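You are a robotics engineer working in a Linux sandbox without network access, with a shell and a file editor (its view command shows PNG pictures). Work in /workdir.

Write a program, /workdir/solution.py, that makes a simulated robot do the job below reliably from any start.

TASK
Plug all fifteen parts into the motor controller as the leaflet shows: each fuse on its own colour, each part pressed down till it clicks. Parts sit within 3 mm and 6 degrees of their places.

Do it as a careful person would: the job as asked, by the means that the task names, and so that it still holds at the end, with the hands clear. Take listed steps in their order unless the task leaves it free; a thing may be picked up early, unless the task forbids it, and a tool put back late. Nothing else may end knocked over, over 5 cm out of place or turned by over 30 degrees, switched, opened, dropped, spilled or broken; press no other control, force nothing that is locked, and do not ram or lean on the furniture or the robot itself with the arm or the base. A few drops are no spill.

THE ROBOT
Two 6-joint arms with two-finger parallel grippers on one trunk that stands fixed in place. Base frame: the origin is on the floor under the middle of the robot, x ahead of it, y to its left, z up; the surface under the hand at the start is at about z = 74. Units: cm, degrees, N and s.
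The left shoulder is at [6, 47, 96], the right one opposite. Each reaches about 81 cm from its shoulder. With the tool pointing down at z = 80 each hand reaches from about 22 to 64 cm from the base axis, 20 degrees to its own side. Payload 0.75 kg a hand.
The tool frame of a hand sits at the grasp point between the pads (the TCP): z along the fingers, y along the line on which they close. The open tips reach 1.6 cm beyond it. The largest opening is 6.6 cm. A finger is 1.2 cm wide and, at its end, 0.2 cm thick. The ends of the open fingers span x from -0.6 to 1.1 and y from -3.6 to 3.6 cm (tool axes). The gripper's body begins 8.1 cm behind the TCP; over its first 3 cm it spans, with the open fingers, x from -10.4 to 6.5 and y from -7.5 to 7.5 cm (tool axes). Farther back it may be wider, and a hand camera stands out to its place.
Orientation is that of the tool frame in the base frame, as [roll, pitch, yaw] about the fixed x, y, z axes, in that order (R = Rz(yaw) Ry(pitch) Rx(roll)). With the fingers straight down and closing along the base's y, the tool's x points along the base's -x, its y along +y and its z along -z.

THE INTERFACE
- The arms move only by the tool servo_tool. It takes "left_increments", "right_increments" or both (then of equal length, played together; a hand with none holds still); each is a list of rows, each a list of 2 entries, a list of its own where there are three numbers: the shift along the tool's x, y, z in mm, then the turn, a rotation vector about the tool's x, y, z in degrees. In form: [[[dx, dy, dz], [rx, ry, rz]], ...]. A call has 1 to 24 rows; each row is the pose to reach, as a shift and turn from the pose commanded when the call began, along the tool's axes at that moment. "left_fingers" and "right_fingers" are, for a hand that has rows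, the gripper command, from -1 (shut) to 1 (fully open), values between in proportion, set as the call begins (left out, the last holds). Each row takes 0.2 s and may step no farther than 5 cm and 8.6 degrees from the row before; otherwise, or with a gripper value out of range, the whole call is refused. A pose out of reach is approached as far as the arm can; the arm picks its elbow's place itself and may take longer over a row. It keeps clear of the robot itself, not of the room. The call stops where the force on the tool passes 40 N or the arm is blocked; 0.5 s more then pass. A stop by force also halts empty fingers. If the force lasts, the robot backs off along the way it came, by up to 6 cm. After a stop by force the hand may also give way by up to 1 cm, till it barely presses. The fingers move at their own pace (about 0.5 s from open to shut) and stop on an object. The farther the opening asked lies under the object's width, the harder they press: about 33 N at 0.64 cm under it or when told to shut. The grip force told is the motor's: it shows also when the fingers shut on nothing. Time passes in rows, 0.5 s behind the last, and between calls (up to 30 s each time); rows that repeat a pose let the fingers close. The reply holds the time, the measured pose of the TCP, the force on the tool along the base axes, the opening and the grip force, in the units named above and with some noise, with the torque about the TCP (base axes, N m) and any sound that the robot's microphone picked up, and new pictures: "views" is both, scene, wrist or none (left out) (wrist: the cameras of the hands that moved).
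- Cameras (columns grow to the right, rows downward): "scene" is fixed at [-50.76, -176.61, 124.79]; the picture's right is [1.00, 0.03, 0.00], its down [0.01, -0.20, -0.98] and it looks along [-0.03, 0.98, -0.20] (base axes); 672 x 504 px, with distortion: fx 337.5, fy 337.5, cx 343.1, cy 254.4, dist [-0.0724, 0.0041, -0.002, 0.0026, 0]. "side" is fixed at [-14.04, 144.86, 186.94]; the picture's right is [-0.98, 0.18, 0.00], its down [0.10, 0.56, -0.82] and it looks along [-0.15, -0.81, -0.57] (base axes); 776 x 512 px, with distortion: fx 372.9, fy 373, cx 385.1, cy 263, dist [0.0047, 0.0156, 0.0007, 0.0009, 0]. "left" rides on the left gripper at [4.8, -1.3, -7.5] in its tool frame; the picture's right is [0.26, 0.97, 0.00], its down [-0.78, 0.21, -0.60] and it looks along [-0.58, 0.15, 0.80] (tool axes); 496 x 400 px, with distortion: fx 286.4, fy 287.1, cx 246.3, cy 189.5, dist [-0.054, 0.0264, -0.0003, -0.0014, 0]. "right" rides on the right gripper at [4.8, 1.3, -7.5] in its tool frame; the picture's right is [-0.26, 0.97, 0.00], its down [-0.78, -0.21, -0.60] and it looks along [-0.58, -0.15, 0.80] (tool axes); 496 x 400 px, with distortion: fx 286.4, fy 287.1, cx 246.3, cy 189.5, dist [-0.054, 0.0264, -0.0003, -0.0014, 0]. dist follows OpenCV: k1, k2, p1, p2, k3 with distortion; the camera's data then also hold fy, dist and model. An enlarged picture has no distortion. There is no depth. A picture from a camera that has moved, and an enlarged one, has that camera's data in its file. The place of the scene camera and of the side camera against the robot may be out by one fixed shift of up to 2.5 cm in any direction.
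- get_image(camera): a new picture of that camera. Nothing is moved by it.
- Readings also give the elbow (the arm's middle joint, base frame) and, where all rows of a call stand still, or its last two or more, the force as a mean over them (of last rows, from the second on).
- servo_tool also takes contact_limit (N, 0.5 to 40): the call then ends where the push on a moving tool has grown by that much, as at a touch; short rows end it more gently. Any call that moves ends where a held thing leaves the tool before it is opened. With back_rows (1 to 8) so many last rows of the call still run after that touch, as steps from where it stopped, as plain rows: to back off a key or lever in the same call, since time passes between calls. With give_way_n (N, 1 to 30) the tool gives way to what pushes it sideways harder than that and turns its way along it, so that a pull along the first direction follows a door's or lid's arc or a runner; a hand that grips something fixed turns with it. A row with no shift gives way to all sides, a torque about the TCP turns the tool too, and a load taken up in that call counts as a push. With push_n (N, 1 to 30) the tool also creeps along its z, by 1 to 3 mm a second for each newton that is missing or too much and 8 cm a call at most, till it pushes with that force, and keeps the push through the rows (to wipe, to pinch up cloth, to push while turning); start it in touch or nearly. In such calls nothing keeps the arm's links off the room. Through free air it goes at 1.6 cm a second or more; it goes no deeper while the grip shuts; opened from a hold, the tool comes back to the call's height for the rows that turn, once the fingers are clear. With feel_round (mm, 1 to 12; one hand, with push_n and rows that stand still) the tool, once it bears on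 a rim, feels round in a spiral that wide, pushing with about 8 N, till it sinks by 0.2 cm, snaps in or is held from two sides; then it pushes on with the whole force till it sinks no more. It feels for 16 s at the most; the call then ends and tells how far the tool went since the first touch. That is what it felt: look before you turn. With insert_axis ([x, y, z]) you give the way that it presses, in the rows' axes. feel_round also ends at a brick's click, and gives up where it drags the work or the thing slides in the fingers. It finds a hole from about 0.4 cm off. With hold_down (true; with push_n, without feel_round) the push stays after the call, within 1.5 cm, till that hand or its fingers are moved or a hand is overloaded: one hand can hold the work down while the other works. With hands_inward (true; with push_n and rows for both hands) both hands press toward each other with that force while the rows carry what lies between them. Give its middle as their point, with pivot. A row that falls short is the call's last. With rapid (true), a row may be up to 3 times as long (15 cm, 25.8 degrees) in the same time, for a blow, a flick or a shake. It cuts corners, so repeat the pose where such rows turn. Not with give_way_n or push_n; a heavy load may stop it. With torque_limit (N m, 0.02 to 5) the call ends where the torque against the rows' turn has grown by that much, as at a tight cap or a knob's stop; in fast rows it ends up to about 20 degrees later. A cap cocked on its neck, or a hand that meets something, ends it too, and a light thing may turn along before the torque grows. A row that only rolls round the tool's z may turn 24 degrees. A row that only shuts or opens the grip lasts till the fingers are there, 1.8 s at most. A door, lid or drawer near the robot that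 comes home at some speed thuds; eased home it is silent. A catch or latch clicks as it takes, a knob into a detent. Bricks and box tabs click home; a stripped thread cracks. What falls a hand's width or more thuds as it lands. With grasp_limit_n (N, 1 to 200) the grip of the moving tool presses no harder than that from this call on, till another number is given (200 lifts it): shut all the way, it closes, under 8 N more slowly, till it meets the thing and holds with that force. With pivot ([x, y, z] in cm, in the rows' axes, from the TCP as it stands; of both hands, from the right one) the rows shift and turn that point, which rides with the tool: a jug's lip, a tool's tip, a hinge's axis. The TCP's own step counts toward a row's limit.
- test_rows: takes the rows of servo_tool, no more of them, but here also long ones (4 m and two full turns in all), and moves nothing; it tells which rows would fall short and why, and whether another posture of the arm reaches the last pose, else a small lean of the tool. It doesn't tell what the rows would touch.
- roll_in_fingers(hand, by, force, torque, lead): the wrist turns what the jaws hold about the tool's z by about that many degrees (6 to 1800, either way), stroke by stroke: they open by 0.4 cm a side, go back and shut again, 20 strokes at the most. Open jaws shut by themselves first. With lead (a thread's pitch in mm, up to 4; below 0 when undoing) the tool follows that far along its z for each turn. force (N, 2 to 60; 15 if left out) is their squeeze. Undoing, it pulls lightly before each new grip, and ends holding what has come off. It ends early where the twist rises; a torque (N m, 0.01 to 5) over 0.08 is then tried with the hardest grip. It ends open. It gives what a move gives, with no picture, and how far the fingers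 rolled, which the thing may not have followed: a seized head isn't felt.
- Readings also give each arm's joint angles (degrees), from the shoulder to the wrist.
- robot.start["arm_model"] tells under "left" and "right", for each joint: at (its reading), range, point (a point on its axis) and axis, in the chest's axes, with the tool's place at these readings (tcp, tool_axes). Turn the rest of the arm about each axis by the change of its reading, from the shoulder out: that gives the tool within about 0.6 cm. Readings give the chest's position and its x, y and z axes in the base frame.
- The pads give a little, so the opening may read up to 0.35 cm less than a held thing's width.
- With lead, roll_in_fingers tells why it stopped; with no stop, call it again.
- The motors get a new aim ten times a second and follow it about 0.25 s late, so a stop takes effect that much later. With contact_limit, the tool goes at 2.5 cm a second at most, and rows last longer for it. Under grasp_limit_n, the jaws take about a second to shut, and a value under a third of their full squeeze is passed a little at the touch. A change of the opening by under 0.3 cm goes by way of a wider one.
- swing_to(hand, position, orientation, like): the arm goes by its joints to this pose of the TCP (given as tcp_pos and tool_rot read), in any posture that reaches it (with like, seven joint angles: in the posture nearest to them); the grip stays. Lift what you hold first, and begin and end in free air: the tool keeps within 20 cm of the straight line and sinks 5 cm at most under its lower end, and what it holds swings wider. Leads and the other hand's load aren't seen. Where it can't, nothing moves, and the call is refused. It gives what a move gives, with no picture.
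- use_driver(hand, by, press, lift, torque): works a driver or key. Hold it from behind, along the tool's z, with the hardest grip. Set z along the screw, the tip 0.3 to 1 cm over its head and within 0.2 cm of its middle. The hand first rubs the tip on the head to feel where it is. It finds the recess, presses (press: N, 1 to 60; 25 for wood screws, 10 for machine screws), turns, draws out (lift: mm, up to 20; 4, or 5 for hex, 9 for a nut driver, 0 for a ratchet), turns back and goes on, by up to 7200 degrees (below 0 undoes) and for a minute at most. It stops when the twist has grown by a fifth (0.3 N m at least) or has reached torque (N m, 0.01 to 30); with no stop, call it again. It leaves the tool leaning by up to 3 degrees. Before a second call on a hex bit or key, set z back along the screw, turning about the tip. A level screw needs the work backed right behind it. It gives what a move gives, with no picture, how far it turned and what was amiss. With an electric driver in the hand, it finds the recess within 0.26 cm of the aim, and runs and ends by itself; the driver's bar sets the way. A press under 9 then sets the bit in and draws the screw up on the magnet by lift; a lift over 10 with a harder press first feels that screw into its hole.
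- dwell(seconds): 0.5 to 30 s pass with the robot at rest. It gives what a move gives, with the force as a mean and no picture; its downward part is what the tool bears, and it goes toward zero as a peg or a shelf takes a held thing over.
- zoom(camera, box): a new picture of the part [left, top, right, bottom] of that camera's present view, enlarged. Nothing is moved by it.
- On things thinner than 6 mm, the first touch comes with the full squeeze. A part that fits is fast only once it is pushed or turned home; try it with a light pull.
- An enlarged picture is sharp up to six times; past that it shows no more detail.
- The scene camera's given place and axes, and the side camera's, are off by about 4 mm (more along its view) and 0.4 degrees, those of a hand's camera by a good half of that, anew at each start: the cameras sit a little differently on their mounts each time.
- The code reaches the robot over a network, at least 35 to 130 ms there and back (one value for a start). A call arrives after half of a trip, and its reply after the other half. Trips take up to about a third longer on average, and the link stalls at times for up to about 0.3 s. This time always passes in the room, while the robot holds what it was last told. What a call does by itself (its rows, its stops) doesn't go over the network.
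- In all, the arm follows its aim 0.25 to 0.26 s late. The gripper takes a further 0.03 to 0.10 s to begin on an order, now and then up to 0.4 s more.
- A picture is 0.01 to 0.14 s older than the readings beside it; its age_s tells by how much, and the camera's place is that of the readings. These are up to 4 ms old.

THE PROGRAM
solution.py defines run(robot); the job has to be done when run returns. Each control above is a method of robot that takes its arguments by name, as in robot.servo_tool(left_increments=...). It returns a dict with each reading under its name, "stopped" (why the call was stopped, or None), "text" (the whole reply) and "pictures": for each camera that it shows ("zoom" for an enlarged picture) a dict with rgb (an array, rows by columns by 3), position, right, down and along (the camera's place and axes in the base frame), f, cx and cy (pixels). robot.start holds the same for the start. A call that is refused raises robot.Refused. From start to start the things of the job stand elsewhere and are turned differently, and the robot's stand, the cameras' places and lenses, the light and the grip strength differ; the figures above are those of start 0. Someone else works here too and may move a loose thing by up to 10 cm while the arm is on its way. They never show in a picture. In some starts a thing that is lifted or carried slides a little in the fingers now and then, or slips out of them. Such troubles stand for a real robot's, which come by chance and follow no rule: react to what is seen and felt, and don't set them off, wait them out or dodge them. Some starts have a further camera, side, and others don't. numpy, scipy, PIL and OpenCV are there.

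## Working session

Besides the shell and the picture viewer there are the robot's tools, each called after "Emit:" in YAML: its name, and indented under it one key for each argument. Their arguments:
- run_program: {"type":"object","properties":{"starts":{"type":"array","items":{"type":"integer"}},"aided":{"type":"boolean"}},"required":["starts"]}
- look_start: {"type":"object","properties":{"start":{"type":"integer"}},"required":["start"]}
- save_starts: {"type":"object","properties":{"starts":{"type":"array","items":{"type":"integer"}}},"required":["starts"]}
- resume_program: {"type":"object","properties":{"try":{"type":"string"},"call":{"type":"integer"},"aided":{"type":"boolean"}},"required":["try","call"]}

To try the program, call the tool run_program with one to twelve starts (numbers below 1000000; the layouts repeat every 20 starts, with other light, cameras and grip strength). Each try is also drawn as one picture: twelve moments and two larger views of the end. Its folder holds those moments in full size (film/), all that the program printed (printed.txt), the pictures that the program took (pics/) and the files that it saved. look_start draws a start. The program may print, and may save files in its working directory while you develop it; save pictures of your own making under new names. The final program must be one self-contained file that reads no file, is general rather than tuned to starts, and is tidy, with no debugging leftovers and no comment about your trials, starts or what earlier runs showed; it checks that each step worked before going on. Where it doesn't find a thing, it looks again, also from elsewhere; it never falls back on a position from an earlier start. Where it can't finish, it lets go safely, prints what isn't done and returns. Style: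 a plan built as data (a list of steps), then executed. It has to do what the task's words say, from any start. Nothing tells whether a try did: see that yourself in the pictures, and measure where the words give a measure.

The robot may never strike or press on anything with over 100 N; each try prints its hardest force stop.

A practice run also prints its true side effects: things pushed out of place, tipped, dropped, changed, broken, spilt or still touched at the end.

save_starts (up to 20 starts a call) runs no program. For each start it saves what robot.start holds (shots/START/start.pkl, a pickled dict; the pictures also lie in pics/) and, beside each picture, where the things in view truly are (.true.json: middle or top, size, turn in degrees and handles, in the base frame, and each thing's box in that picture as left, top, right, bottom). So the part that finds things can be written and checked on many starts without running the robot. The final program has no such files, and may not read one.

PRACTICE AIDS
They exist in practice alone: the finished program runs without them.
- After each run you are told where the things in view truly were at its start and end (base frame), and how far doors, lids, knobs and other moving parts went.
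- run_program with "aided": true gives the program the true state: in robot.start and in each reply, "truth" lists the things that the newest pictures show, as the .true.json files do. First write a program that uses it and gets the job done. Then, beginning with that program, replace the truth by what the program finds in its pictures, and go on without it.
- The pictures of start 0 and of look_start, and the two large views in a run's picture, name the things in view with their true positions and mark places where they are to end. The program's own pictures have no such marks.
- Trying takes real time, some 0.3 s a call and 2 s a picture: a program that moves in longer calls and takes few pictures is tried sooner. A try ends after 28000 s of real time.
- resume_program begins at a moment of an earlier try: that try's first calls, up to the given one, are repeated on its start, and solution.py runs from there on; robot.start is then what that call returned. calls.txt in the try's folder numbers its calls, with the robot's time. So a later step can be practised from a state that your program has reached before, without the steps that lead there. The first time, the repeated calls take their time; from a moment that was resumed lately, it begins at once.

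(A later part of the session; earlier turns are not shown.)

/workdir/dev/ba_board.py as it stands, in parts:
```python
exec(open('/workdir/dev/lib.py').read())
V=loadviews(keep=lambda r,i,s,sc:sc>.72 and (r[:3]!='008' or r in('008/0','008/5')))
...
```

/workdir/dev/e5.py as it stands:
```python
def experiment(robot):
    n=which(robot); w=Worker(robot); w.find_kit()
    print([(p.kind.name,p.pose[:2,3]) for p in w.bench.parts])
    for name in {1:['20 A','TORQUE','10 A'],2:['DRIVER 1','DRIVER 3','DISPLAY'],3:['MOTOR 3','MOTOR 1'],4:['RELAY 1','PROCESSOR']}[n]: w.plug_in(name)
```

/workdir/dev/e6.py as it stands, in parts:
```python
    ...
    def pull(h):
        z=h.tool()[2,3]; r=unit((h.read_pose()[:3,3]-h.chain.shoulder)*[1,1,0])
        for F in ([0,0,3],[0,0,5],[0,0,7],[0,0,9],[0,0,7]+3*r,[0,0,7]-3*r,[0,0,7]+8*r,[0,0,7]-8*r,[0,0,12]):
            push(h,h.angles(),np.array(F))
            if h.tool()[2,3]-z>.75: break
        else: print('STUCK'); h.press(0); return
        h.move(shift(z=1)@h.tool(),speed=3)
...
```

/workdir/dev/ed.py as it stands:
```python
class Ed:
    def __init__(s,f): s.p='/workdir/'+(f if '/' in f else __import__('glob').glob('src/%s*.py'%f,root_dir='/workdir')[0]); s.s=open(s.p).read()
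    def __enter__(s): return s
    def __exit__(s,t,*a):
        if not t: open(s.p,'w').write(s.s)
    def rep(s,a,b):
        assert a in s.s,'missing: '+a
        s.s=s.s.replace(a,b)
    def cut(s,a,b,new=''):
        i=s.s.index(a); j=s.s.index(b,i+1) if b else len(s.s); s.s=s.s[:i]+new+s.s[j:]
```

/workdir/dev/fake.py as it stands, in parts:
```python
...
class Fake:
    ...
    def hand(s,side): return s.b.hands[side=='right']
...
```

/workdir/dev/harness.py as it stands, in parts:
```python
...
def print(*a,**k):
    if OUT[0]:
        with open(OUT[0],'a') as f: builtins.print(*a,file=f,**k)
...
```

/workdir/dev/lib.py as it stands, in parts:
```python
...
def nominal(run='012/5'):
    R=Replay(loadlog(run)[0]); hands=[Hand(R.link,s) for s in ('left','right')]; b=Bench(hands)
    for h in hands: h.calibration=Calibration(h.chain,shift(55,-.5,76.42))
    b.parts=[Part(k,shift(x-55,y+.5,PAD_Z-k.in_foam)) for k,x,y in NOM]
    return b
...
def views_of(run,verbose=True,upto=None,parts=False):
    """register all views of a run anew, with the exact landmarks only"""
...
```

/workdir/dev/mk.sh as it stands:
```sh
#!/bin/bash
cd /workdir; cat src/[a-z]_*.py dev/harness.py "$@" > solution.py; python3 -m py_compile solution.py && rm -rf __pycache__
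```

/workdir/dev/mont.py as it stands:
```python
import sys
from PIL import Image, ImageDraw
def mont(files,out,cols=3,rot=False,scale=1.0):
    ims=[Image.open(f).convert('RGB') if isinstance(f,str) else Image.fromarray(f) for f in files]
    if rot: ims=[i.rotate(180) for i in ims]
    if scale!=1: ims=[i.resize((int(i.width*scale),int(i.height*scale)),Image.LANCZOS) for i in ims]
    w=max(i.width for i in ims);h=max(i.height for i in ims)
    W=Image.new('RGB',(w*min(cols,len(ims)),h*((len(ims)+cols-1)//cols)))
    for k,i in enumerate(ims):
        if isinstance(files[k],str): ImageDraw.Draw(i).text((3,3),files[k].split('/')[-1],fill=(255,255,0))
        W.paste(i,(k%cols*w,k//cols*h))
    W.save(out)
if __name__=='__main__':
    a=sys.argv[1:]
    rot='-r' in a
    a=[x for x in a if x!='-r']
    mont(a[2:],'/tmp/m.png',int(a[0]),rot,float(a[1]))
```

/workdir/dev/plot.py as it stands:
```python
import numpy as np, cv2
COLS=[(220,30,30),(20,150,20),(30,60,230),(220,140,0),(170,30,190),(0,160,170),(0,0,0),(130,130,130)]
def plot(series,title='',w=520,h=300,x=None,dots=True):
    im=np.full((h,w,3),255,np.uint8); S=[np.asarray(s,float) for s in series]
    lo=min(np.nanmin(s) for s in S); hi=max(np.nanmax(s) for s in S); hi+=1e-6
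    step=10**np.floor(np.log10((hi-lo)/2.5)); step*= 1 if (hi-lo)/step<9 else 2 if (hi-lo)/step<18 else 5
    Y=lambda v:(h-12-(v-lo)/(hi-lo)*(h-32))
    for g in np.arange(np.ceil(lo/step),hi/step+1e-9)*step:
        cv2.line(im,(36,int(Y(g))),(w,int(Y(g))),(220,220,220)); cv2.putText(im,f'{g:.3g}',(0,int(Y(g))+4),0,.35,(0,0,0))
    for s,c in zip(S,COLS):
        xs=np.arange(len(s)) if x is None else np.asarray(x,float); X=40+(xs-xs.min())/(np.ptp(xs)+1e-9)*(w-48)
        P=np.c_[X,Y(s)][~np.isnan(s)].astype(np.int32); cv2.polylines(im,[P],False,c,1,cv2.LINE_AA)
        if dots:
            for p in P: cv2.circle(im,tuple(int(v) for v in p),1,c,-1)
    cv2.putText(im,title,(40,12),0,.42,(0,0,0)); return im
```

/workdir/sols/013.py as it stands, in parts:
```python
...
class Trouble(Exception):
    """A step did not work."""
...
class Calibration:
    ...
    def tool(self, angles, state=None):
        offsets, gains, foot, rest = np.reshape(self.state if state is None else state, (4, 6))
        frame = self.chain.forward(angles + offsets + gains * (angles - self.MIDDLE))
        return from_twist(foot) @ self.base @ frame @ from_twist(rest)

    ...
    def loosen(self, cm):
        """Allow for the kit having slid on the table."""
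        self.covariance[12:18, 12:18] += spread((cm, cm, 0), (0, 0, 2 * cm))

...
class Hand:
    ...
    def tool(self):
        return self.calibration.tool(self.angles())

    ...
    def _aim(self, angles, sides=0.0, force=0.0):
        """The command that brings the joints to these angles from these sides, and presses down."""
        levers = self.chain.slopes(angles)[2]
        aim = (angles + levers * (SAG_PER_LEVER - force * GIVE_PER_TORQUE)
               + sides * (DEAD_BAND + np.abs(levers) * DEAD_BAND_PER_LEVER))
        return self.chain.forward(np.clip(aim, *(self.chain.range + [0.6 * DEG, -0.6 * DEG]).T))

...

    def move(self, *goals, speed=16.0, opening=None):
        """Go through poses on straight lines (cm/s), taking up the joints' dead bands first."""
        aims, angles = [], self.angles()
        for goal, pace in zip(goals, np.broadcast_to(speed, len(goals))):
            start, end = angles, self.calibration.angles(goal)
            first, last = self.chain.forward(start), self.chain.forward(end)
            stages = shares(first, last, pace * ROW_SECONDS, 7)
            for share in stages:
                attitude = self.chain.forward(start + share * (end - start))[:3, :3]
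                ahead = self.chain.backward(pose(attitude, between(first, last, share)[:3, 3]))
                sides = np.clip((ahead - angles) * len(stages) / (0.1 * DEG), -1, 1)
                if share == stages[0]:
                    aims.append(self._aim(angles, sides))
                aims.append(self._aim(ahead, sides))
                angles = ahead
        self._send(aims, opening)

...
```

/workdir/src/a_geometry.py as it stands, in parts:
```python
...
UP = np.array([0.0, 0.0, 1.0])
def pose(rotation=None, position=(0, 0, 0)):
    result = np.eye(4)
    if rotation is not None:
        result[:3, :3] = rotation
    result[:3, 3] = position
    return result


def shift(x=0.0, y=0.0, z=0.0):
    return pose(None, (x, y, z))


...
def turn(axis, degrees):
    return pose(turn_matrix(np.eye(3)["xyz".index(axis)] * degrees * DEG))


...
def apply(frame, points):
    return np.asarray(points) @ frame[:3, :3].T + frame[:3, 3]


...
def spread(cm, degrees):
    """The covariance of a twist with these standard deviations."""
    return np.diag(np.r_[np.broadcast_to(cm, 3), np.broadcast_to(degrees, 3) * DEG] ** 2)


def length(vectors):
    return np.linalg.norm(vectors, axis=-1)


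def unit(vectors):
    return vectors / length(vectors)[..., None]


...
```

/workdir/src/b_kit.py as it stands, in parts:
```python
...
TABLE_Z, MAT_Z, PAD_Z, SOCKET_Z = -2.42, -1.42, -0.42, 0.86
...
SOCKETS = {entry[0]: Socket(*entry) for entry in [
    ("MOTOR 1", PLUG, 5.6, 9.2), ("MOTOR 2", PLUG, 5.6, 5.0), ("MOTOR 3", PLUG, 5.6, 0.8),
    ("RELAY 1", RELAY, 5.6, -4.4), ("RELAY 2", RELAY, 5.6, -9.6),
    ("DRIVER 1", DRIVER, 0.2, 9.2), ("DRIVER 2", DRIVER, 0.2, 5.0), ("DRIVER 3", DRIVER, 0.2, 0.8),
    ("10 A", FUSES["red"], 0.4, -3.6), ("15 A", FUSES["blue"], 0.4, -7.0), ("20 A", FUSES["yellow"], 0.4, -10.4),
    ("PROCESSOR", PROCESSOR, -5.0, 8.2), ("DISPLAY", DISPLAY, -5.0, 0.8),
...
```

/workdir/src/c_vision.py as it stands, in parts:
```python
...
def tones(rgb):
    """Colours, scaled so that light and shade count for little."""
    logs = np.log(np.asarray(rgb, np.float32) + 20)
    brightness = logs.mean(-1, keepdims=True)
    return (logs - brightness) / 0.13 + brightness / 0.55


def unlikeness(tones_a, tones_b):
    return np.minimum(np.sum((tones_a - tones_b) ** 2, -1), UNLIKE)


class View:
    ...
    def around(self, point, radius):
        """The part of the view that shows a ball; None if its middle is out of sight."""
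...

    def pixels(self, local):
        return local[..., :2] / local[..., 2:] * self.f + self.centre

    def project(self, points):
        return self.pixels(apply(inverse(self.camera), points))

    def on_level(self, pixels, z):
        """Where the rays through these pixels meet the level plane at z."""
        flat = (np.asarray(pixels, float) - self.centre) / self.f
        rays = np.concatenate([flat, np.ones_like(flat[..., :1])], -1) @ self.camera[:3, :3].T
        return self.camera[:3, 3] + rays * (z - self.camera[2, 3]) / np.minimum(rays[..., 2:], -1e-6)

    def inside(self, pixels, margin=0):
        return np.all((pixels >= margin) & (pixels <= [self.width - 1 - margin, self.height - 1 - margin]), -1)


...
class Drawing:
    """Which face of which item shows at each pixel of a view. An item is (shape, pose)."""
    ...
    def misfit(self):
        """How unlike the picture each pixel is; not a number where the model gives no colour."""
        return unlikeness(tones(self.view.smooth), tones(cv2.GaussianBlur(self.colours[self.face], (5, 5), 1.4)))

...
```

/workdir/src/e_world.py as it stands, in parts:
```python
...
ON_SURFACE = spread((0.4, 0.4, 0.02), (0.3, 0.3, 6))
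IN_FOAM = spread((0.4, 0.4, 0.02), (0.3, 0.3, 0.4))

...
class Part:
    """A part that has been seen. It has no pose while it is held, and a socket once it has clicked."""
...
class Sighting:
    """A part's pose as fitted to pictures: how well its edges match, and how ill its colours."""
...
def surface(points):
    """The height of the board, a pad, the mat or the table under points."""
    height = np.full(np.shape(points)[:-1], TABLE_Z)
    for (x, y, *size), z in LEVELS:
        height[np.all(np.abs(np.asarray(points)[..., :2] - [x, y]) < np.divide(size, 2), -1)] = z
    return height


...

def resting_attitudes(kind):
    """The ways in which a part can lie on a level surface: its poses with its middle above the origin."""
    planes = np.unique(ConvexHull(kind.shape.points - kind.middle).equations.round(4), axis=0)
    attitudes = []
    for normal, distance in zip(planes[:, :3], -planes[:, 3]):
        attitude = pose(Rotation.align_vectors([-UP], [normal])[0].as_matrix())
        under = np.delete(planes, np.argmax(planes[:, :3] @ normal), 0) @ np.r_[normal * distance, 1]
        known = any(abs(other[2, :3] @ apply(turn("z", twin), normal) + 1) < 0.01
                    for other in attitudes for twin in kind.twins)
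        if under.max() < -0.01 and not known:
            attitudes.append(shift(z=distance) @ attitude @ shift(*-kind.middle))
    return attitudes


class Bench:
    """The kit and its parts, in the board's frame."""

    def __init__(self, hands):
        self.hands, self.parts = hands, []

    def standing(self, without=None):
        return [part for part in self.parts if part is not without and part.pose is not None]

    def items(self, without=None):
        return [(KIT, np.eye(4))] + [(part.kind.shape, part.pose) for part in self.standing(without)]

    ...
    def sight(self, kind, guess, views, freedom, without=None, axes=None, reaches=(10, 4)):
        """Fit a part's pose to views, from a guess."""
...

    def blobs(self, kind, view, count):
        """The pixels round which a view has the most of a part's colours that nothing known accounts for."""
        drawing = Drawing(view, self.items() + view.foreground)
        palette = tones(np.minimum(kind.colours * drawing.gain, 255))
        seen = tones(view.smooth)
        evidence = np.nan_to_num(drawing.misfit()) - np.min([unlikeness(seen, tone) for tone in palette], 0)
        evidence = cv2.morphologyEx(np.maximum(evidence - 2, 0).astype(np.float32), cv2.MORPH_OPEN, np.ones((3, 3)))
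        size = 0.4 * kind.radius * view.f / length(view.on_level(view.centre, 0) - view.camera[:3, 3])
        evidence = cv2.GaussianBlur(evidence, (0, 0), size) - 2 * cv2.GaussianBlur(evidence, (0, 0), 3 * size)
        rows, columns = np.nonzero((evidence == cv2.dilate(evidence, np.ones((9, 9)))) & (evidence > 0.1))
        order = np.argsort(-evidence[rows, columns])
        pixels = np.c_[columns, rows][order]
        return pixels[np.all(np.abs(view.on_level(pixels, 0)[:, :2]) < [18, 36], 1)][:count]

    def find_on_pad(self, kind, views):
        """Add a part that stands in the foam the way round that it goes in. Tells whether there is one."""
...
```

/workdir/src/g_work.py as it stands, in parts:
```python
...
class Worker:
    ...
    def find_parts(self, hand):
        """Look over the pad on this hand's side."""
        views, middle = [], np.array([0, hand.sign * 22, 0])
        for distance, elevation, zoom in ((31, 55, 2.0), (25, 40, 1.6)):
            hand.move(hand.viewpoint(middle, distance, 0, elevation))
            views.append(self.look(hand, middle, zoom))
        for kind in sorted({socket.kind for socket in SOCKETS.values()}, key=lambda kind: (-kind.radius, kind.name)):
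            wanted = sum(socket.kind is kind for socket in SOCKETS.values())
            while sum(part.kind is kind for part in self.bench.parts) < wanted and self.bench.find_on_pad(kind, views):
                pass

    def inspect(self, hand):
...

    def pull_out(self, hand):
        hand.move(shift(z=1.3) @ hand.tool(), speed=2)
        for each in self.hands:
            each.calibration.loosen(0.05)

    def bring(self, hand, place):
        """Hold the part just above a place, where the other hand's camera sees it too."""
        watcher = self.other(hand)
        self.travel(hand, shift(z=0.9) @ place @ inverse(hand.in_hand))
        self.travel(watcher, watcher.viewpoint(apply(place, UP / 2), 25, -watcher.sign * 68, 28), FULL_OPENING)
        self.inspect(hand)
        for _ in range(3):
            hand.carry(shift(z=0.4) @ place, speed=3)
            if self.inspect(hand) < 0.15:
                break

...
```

View /tmp/m.png

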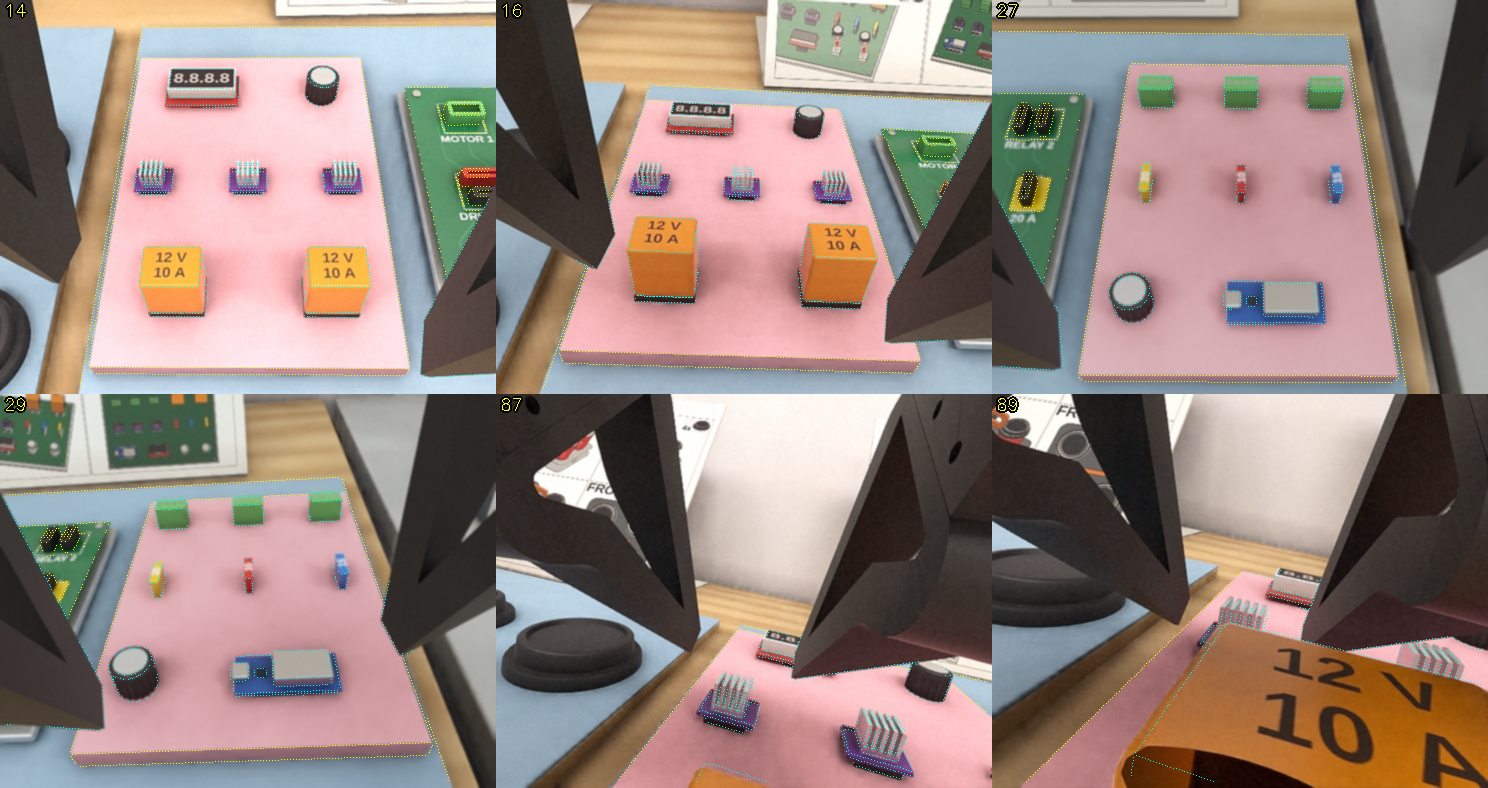

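```bash
cd /workdir && python3 - <<'E'
exec(open('/workdir/dev/ed.py').read())
with Ed('c') as e:
    e.rep("    def pixels(self, local):",'''    def shrunk(self, factor):
        small = copy(self)
        small.smooth = cv2.resize(self.smooth, None, fx=factor, fy=factor, interpolation=cv2.INTER_AREA)
        small.f, small.centre = self.f * factor, (self.centre + 0.5) * factor - 0.5
        small.height, small.width = small.smooth.shape[:2]
        return small

    def pixels(self, local):''')
with Ed('e') as e:
    e.cut("def resting_attitudes","class Bench",'''def attitudes(kind):
    """Rotations about 22 degrees apart that cover all the ways in which a part can lie."""
    ups = []
    for up in unit(np.array([np.subtract(corner, 2) for corner in np.ndindex(5, 5, 5) if corner != (2, 2, 2)])):
        if all(apply(turn("z", twin), up) @ other < 0.98 for other in ups for twin in kind.twins):
            ups.append(up)
    tips = [pose(Rotation.align_vectors([UP], [up])[0].as_matrix()) for up in ups]
    return [turn("z", yaw) @ tip for tip in tips for yaw in np.arange(0, 360, 22.5)]


class ColourMatch:
    """How much better than the known scene each of a part's colours explains each pixel of a view."""

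    def __init__(self, kind, view, items):
        self.kind, self.view = kind, view
        drawing = Drawing(view, items + view.foreground)
        strange = np.nan_to_num(np.where(drawing.face < 0, 5, drawing.misfit()))
        in_sight = drawing.face < drawing.offsets[len(items)]
        self.gains = {colour: (strange - unlikeness(tones(view.smooth), tones(np.minimum(colour * drawing.gain, 255))))
                      .astype(np.float32) * in_sight for colour in {colour for _, colour in kind.faces if colour}}

    def spots(self):
        """The places of the patches that have the part's own colour, the clearest first."""
        view = self.view
        evidence = np.maximum(np.maximum(*(self.gains[colour] for colour in self.kind.colours)) - 2, 0)
        evidence = cv2.morphologyEx(evidence, cv2.MORPH_OPEN, np.ones((3, 3)))
        size = 0.5 * self.kind.radius * view.f / length(view.on_level(view.centre, 0) - view.camera[:3, 3])
        evidence = cv2.GaussianBlur(evidence, (0, 0), size) - 2 * cv2.GaussianBlur(evidence, (0, 0), 3 * size)
        rows, columns = np.nonzero((evidence == cv2.dilate(evidence, np.ones((9, 9)))) & (evidence > 0.05))
        pixels = np.c_[columns, rows][np.argsort(-evidence[rows, columns])]
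        spots = view.on_level(pixels, surface(view.on_level(pixels, 0))[:, None] + 0.5)
        return spots[np.all(np.abs(spots[:, :2]) < [24, 36], 1)]

    def slide(self, guess):
        """Shift a pose along the level to where its colours fit best. Gives the gain and the pose."""
        view, middle = self.view, apply(guess, self.kind.middle)
        faces = Drawing(view, [(self.kind.shape, guess)]).face
        left, top, width, height = cv2.boundingRect((faces >= 0).astype(np.uint8))
        if not width:
            return 0.0, guess
        faces = faces[top:top + height, left:left + width]
        colours = [colour for _, colour in self.kind.faces] + [None]
        total = sum(cv2.matchTemplate(gain, np.float32([each == colour for each in colours])[faces], cv2.TM_CCORR)
                    for colour, gain in self.gains.items())
        _, best, _, corner = cv2.minMaxLoc(total)
        return best, shift(*(view.on_level(view.project(middle) + corner - [left, top], middle[2]) - middle)) @ guess


''')
    e.cut("    def blobs(",None,'''    def find(self, kind, views, fallen=False):
        """The best sighting of a part that is not yet known: as packed in the foam, or lying in any way."""
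        best = Sighting(None)
        for view in views:
            for spot in ColourMatch(kind, view, self.items()).spots()[:3]:
                crop = view.around(spot, 2 * kind.radius)
                match = ColourMatch(kind, crop.shrunk(min(90 / max(crop.width, crop.height), 1)), self.items())
                guesses = [shift(*(spot - apply(attitude, kind.middle))[:2],
                                 surface(spot) - apply(attitude, kind.shape.points)[:, 2].min()) @ attitude
                           for attitude in attitudes(kind)] if fallen else [shift(*spot[:2], PAD_Z - kind.in_foam)]
                for _, guess in sorted(map(match.slide, guesses), key=lambda entry: -entry[0])[:12]:
                    sighting = self.sight(kind, guess, views, FALLEN if fallen else IN_FOAM)
                    best = max(best, sighting, key=lambda each: each.merit)
                if best.merit > 0.4:
                    return best
        return best
''')
    e.rep("IN_FOAM = spread","FALLEN = spread(0.4, 12)\nIN_FOAM = spread")
with Ed('g') as e:
    e.rep("""            while sum(part.kind is kind for part in self.bench.parts) < wanted and self.bench.find_on_pad(kind, views):
                pass
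""","""            for _ in range(wanted - sum(part.kind is kind for part in self.bench.parts)):
                sighting = self.bench.find(kind, views)
                if sighting.merit < 0.25:
                    break
                self.bench.parts.append(Part(kind, sighting.pose))
""")
    e.cut("    def pull_out(","    def bring(",'''    def pull_out(self, hand):
        """Draw the part straight up. Pins that bind in the foam get a harder pull."""
        start = hand.tool()
        for force in (5, 9, 13, 7, 17):
            hand.move(shift(z=1.1) @ start, speed=2, force=-force)
            if hand.tool()[2, 3] > start[2, 3] + 0.95:
                break
        else:
            raise Trouble(f"the {hand.part.kind.name} is stuck")
        for each in self.hands:
            each.calibration.loosen(0.05)

''')
with Ed('d') as e:
    e.rep("speed=16.0, opening=None):","speed=16.0, opening=None, force=0.0):")
    e.rep("aims.append(self._aim(ahead, sides))","aims.append(self._aim(ahead, sides, force))")
E
cat > /tmp/a.py <<'E'
exec(open('/workdir/dev/lib.py').read())
N=nominal()
for r in ('014/5','014/6','014/7','013/1','013/2','013/4'):
    V,b=views_of(r,False,29); V={i:v for i,s,v,sc in V}; t=time.time(); o=[]
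    for views in ([V[14],V[16]],[V[27],V[29]]):
        for kind in sorted(dict.fromkeys(s.kind for s in SOCKETS.values()),key=lambda k:-k.radius):
            while sum(p.kind is kind for p in b.parts)<sum(s.kind is kind for s in SOCKETS.values()):
                m=b.find(kind,views)
                if m.merit>.25: b.parts.append(Part(kind,m.pose)); o.append('%s %.2f %.1f'%(kind.name[:3],m.merit,min(length((m.pose-p.pose)[:2,3])*10 for p in N.parts if p.kind is kind)))
                else:
                    if m.merit>-1: o.append('NO %s %.2f'%(kind.name[:3],m.merit))
                    break
    print(r,len(b.parts),round(time.time()-t,1),'; '.join(o))
E
python3 /tmp/a.py
```

```text
Traceback (most recent call last):
  File "/tmp/a.py", line 8, in <module>
    m=b.find(kind,views)
  File "/workdir/src/e_world.py", line 197, in find
    match = ColourMatch(kind, crop.shrunk(min(90 / max(crop.width, crop.height), 1)), self.items())
                              ^^^^^^^^^^^
AttributeError: 'NoneType' object has no attribute 'shrunk'
```

```bash
cd /workdir && python3 - <<'E'
exec(open('/workdir/dev/ed.py').read())
with Ed('e') as e: e.rep("spots[np.all(np.abs(spots[:, :2]) < [24, 36], 1)]","spots[view.inside(pixels, 3) & np.all(np.abs(spots[:, :2]) < [24, 36], 1)]")
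E
python3 /tmp/a.py; cp /tmp/a.py dev/t_find.py
```

```text
014/5 15 3.2 rel 0.75 0.2; rel 0.77 0.4; dis 0.68 0.4; dri 0.59 0.3; dri 0.46 0.3; dri 0.62 0.3; NO ter 0.09; kno 0.74 0.7; pro 0.67 0.7; ter 0.90 0.4; ter 0.88 0.7; ter 0.94 0.5; red 0.81 0.3; blu 0.61 0.4; yel 0.63 0.2; kno 0.85 0.2
014/6 15 3.2 rel 0.64 0.2; rel 0.63 0.1; dis 0.67 0.2; dri 0.62 0.4; dri 0.48 0.4; dri 0.68 0.3; NO ter -0.02; NO yel -0.58; kno 0.67 0.2; NO kno -0.13; pro 0.55 0.7; ter 0.90 0.3; ter 0.91 0.4; ter 0.95 0.5; red 0.77 0.3; blu 0.49 0.2; yel 0.61 0.3; kno 0.80 0.2
014/7 15 3.2 rel 0.71 0.2; rel 0.76 0.3; dis 0.76 0.3; dri 0.68 0.4; dri 0.51 0.4; dri 0.69 0.4; NO ter -0.05; NO yel -0.56; kno 0.78 0.0; pro 0.65 0.7; ter 0.91 0.4; ter 0.89 0.6; ter 0.94 0.5; red 0.76 0.3; blu 0.61 0.4; yel 0.63 0.3; kno 0.82 0.2
013/1 15 3.1 rel 0.69 0.1; rel 0.72 0.0; dis 0.72 0.5; dri 0.45 0.5; dri 0.47 0.3; dri 0.38 0.3; NO ter -0.32; NO yel -0.57; kno 0.77 1.2; pro 0.63 0.6; ter 0.92 0.9; ter 0.91 0.9; ter 0.96 0.8; red 0.88 0.4; blu 0.70 0.6; yel 0.69 0.2; kno 0.68 0.4
013/2 14 3.0 rel 0.78 0.2; rel 0.79 0.3; dis 0.71 0.4; dri 0.45 0.7; dri 0.45 0.5; dri 0.47 0.1; NO ter -0.34; kno 0.87 1.3; NO kno -0.44; pro 0.56 0.7; ter 0.94 0.8; ter 0.93 0.6; ter 0.96 0.5; red 0.78 0.5; NO blu -0.22; yel 0.67 0.5; kno 0.73 1.1
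013/4 15 3.0 rel 0.73 0.2; rel 0.73 0.3; dis 0.66 0.4; dri 0.50 0.5; dri 0.50 0.7; dri 0.50 0.4; NO ter -0.18; kno 0.84 1.4; pro 0.49 0.7; ter 0.91 0.4; ter 0.85 0.7; ter 0.93 0.6; red 0.69 0.4; blu 0.45 0.1; yel 0.60 0.9; kno 0.70 1.2
```

```bash
cd /workdir && python3 dev/fake.py dev/e5.py 2 2>&1 | tail -3; dev/mk.sh dev/e5.py; cat > dev/sum.sh <<'E'
#!/bin/bash
# short account of runs
for d in /workdir/runs/$1_start${2:-*}; do echo "--- $(basename $d)"; grep -E "==|blocked|entered|home|Error|Trouble|FAIL|stopped|TROUBLE|heard" $d/out.txt | grep -v "^    raise\|^<run" | awk '/blocked/{b++;next}{if(b)printf "[%d blocked] ",b;b=0; if($0~/==/)printf "\n"; s=$0; gsub(/ +/," ",s); printf "%s; ",substr(s,1,110)}END{if(b)printf "[%d blocked]",b;print ""}'; done
E
chmod +x dev/sum.sh
```

```text
(no output)
```

Emit:
run_program:
  starts: [1,2,3,4]

```text
start 1: the program ran to its end; ended at 250 s after 223 calls; force stops 0; side effects: ctl fuse red is still touched; picture: runs/015_start1/film.png
truly, at the start (base frame, cm): processor module middle [49.0, -24.3, 76.1], turned -90.0 degrees; display module middle [63.0, 24.5, 76.2], turned -90.0 degrees; terminal plug middle [63.0, -17.3, 76.5], turned -90.0 degrees; terminal plug middle [63.0, -22.6, 76.5], turned -90.0 degrees; terminal plug middle [63.0, -27.9, 76.5], turned -90.0 degrees; plug-in relay middle [49.0, 25.0, 77.3], turned -90.0 degrees; plug-in relay middle [49.0, 17.5, 77.3], turned -90.0 degrees; encoder knob middle [63.0, 17.0, 76.8], turned -90.0 degrees; encoder knob middle [49.0, -17.3, 76.8], turned -90.0 degrees; cup carrier middle [52.5, 59.5, 76.9], turned -90.0 degrees; red patch lead middle [44.8, -58.8, 74.3]; cup practice board middle [56.0, 61.0, 75.5], turned -90.0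 degrees; red patch plug middle [54.9, -63.3, 74.6], turned -90.0 degrees; small black lid middle [47.5, 44.7, 75.8], turned -90.0 degrees; carrier handle middle [66.5, 59.5, 81.1], turned -90.0 degrees; red patch plug middle [54.9, -54.3, 74.6], turned -90.0 degrees
truly, at the end (base frame, cm): processor module middle [49.0, -24.3, 76.1], turned -90.0 degrees; display module middle [63.0, 24.5, 76.2], turned -90.0 degrees; terminal plug middle [63.0, -17.3, 76.5], turned -90.0 degrees; terminal plug middle [63.0, -22.6, 76.5], turned -90.0 degrees; terminal plug middle [63.0, -27.9, 76.5], turned -90.0 degrees; plug-in relay middle [49.0, 25.0, 77.3], turned -90.0 degrees; plug-in relay middle [49.0, 17.5, 77.3], turned -90.0 degrees; red fuse middle [55.2, -4.5, 78.2], turned -89.0 degrees; yellow fuse middle [55.1, -11.3, 77.6], turned -91.0 degrees; encoder knob middle [49.7, -10.6, 78.1], turned -102.0 degrees; encoder knob middle [49.0, -17.3, 76.8], turned -90.0 degrees; controller main board middle [54.8, -0.9, 76.7], turned -91.0 degrees; controller kit board middle [56.0, -0.5, 75.0], turned -90.0 degrees; small black lid middle [46.8, 35.4, 75.8], turned -90.0 degrees; controller leaflet middle [82.8, 4.9, 87.3], turned -90.0 degrees; small black lid middle [58.5, 35.6, 75.8], turned -90.0 degrees
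~~~~~^^^^^^
  File "solution.py", line 1417, in plug_in
    self.insert(grasp.hand, socket)
    ~~~~~~~~~~~^^^^^^^^^^^^^^^^^^^^
  File "solution.py", line 1391, in insert
    raise Trouble(f"the {part.kind.name} does not go into {socket.name}")
<run_path>.Trouble: the red fuse does not go into 10 A

calls 224 real 616 cpu 17 clicks 2

start 2: the program ran to its end; ended at 228 s after 186 calls; force stops 0; side effects: none; picture: runs/015_start2/film.png
truly, at the start (base frame, cm): processor module middle [49.0, -24.3, 76.1], turned -90.0 degrees; display module middle [63.0, 24.5, 76.2], turned -90.0 degrees; terminal plug middle [63.0, -17.3, 76.5], turned -90.0 degrees; terminal plug middle [63.0, -22.6, 76.5], turned -90.0 degrees; terminal plug middle [63.0, -27.9, 76.5], turned -90.0 degrees; plug-in relay middle [49.0, 25.0, 77.3], turned -90.0 degrees; plug-in relay middle [49.0, 17.5, 77.3], turned -90.0 degrees; red fuse middle [56.0, -22.6, 76.2], turned -90.0 degrees; blue fuse middle [56.0, -27.9, 76.2], turned -90.0 degrees; yellow fuse middle [56.0, -17.3, 76.2], turned -90.0 degrees; encoder knob middle [63.0, 17.0, 76.8], turned -90.0 degrees; encoder knob middle [49.0, -17.3, 76.8], turned -90.0 degrees; cup carrier middle [52.5, 59.5, 76.9], turned -90.0 degrees; cup practice board middle [56.0, 61.0, 75.5], turned -90.0 degrees; carrier handle middle [66.5, 59.5, 81.1], turned -90.0 degrees; small black lid middle [47.5, 44.7, 75.8], turned -90.0 degrees
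truly, at the end (base frame, cm): processor module middle [49.0, -24.3, 76.1], turned -90.0 degrees; display module middle [50.0, 0.2, 77.5], turned -90.0 degrees; driver module middle [55.2, 8.6, 77.7], turned -90.0 degrees; driver module middle [55.2, 0.2, 77.7], turned -90.0 degrees; driver module middle [56.0, 16.3, 76.4], turned -90.0 degrees; terminal plug middle [63.0, -22.6, 76.5], turned -90.0 degrees; terminal plug middle [63.0, -27.9, 76.5], turned -90.0 degrees; plug-in relay middle [49.0, 25.0, 77.3], turned -90.0 degrees; plug-in relay middle [49.0, 17.5, 77.3], turned -90.0 degrees; yellow fuse middle [56.0, -17.3, 76.2], turned -90.0 degrees; encoder knob middle [63.0, 17.0, 76.8], turned -90.0 degrees; encoder knob middle [49.0, -17.3, 76.8], turned -90.0 degrees; controller main board middle [55.0, -0.6, 76.7], turned -90.0 degrees; controller kit board middle [56.0, -0.5, 75.0], turned -90.0 degrees; black patch plug middle [54.9, -39.8, 74.6], turned -90.0 degrees; black patch lead middle [44.8, -44.3, 74.3]
calls 187 real 548 cpu 20 clicks 3

start 3: the program ran to its end; ended at 164 s after 141 calls; force stops 0; side effects: ctl terminal0 is still touched; picture: runs/015_start3/film.png
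truly, at the start (base frame, cm): processor module middle [49.0, -24.3, 76.1], turned -90.0 degrees; display module middle [63.0, 24.5, 76.2], turned -90.0 degrees; driver module middle [56.0, 26.9, 76.4], turned -90.0 degrees; driver module middle [56.0, 21.6, 76.4], turned -90.0 degrees; driver module middle [56.0, 16.3, 76.4], turned -90.0 degrees; terminal plug middle [63.0, -17.3, 76.5], turned -90.0 degrees; terminal plug middle [63.0, -22.6, 76.5], turned -90.0 degrees; terminal plug middle [63.0, -27.9, 76.5], turned -90.0 degrees; plug-in relay middle [49.0, 25.0, 77.3], turned -90.0 degrees; plug-in relay middle [49.0, 17.5, 77.3], turned -90.0 degrees; red fuse middle [56.0, -22.6, 76.2], turned -90.0 degrees; blue fuse middle [56.0, -27.9, 76.2], turned -90.0 degrees; yellow fuse middle [56.0, -17.3, 76.2], turned -90.0 degrees; encoder knob middle [63.0, 17.0, 76.8], turned -90.0 degrees; encoder knob middle [49.0, -17.3, 76.8], turned -90.0 degrees; controller main board middle [55.0, -0.5, 76.7], turned -90.0 degrees
truly, at the end (base frame, cm): processor module middle [49.0, -24.3, 76.1], turned -90.0 degrees; display module middle [63.0, 24.5, 76.2], turned -90.0 degrees; driver module middle [56.0, 26.9, 76.4], turned -90.0 degrees; driver module middle [56.0, 21.6, 76.4], turned -90.0 degrees; driver module middle [56.0, 16.3, 76.4], turned -90.0 degrees; terminal plug middle [60.6, 0.3, 78.2], turned -89.0 degrees; terminal plug middle [63.0, -22.6, 76.5], turned -90.0 degrees; terminal plug middle [63.0, -27.9, 76.5], turned -90.0 degrees; plug-in relay middle [49.0, 25.0, 77.3], turned -90.0 degrees; plug-in relay middle [49.0, 17.5, 77.3], turned -90.0 degrees; encoder knob middle [63.0, 17.0, 76.8], turned -90.0 degrees; encoder knob middle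 [49.0, -17.3, 76.8], turned -90.0 degrees; controller main board middle [55.0, -0.5, 76.7], turned -89.0 degrees; controller kit board middle [56.0, -0.5, 75.0], turned -90.0 degrees; controller leaflet middle [83.0, 0.6, 87.3], turned -89.0 degrees; black patch plug middle [54.9, -39.8, 74.6], turned -90.0 degrees
^^^
  File "solution.py", line 1417, in plug_in
    self.insert(grasp.hand, socket)
    ~~~~~~~~~~~^^^^^^^^^^^^^^^^^^^^
  File "solution.py", line 1391, in insert
    raise Trouble(f"the {part.kind.name} does not go into {socket.name}")
<run_path>.Trouble: the terminal plug does not go into MOTOR 3

calls 142 real 422 cpu 15 clicks 0

start 4: the program ran to its end; ended at 147 s after 122 calls; force stops 0; side effects: ctl relay0 is still touched; picture: runs/015_start4/film.png
truly, at the start (base frame, cm): processor module middle [49.0, -24.3, 76.1], turned -90.0 degrees; display module middle [63.0, 24.5, 76.2], turned -90.0 degrees; driver module middle [56.0, 26.9, 76.4], turned -90.0 degrees; driver module middle [56.0, 21.6, 76.4], turned -90.0 degrees; driver module middle [56.0, 16.3, 76.4], turned -90.0 degrees; terminal plug middle [63.0, -17.3, 76.5], turned -90.0 degrees; terminal plug middle [63.0, -22.6, 76.5], turned -90.0 degrees; terminal plug middle [63.0, -27.9, 76.5], turned -90.0 degrees; plug-in relay middle [49.0, 25.0, 77.3], turned -90.0 degrees; plug-in relay middle [49.0, 17.5, 77.3], turned -90.0 degrees; red fuse middle [56.0, -22.6, 76.2], turned -90.0 degrees; blue fuse middle [56.0, -27.9, 76.2], turned -90.0 degrees; yellow fuse middle [56.0, -17.3, 76.2], turned -90.0 degrees; encoder knob middle [63.0, 17.0, 76.8], turned -90.0 degrees; encoder knob middle [49.0, -17.3, 76.8], turned -90.0 degrees; controller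 main board middle [55.0, -0.5, 76.7], turned -90.0 degrees
truly, at the end (base frame, cm): processor module middle [49.0, -24.3, 76.1], turned -90.0 degrees; display module middle [63.0, 24.5, 76.2], turned -90.0 degrees; driver module middle [56.0, 26.9, 76.4], turned -90.0 degrees; driver module middle [56.0, 21.6, 76.4], turned -90.0 degrees; driver module middle [56.0, 16.3, 76.4], turned -90.0 degrees; terminal plug middle [63.0, -17.3, 76.5], turned -90.0 degrees; terminal plug middle [63.0, -22.6, 76.5], turned -90.0 degrees; terminal plug middle [63.0, -27.9, 76.5], turned -90.0 degrees; plug-in relay middle [60.8, -5.0, 79.3], turned -89.0 degrees; plug-in relay middle [49.0, 17.5, 77.3], turned -90.0 degrees; encoder knob middle [63.0, 17.0, 76.8], turned -90.0 degrees; encoder knob middle [49.0, -17.3, 76.8], turned -90.0 degrees; controller main board middle [55.1, -0.6, 76.7], turned -90.0 degrees; controller kit board middle [56.0, -0.5, 75.0], turned -90.0 degrees; controller leaflet middle [83.3, 0.5, 87.3], turned -90.0 degrees; small black lid middle [58.5, 35.6, 75.8], turned -90.0 degrees
~~~~~^^^^^^
  File "solution.py", line 1417, in plug_in
    self.insert(grasp.hand, socket)
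    ~~~~~~~~~~~^^^^^^^^^^^^^^^^^^^^
  File "solution.py", line 1391, in insert
    raise Trouble(f"the {part.kind.name} does not go into {socket.name}")
<run_path>.Trouble: the relay does not go into RELAY 1

calls 123 real 382 cpu 14 clicks 0
```

```bash
cd /workdir && dev/sum.sh 015
```

```text
--- 015_start1

30 == 20 A t 42.8 right 0 25 [ 1.01 -16.83 -1.17] -> [ 0.4 -10.4 0.06] 0; [17 blocked] 86 entered [-0.06 -0.02 0.62 0.06 -0.25 0.14]; 93 home False; 95 entered [-0.16 -0.11 0.44 -0.2 0.08 -0.19];  # 99 servo_tool t 115.0 | heard: snap; 99 home True; 
104 == TORQUE t 118.3 left 300 50 [ 8.01 17.51 -0.41] -> [-5. -9.8 0.92] 0; [1 blocked] 123 entered [-0.03 -0.03 0.7 -0.23 -0.25 0.05];  # 125 servo_tool t 144.7 | heard: snap; 125 home True; 
130 == 10 A t 148.4 right 0 35 [ 1.02 -22.13 -1.17] -> [ 0.4 -3.6 0.06] 0; [12 blocked] 175 entered [ 0.05 -0.33 0.27 -0.37 -0.1 -0.19]; 186 home False; [6 blocked] 202 entered [ 0.27 -0.32 0.42 0.06 -0.02 -0.39]; 213 home False; [4 blocked]
--- 015_start2

30 == DRIVER 1 t 41.7 left 0 25 [ 0.96 27.42 -1.16] -> [0.2 9.2 0.06] 0; [2 blocked] 50 entered [-0.02 -0.07 0.63 0.04 0.19 -0.16];  # 54 servo_tool t 71.2 | heard: snap; 54 home True; 
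59 == DRIVER 3 t 74.6 left 0 25 [ 0.99 22.13 -1.17] -> [-11. 0. -1.42] -90; 
81 == DRIVER 3 t 104.1 left 0 45 [-10.95 -0.13 -1.44] -> [0.2 0.8 0.06] 0; [22 blocked] 149 entered [-0.09 -0.06 0.49 0.1 -0.18 -0.48];  # 153 servo_tool t 190.6 | heard: snap; 153 home True; 
158 == DISPLAY t 194.0 left 0 30 [ 7.99 25.02 -1.2 ] -> [-5. 0.8 0.06] 0; [1 blocked] 177 entered [ 0.05 0.03 0.62 -0.16 -0.16 0.04];  # 181 servo_tool t 224.4 | heard: snap; 181 home True; 
--- 015_start3

30 == MOTOR 3 t 39.9 right 0 30 [ 8.03 -16.82 -1.16] -> [-11. 0. -1.42] 30; 
56 == MOTOR 3 t 68.2 left -30 45 [-10.84 -0.03 -1.42] -> [5.6 0.8 0.06] 0; [5 blocked] 85 entered [-0.14 -0.09 0.57 -0.01 -0.11 0.21]; 92 home False; [17 blocked] 134 entered [-0.05 -0. 0.6 -0.22 -0.13 0.22]; 141 home False; 
--- 015_start4

30 == RELAY 1 t 38.7 left 180 25 [-5.99 25.51 -1.18] -> [-11. 0. -1.42] 90; 
50 == RELAY 1 t 65.1 right 0 45 [-10.82 -0.01 -1.44] -> [ 5.6 -4.4 0.06] 0; [24 blocked]
```

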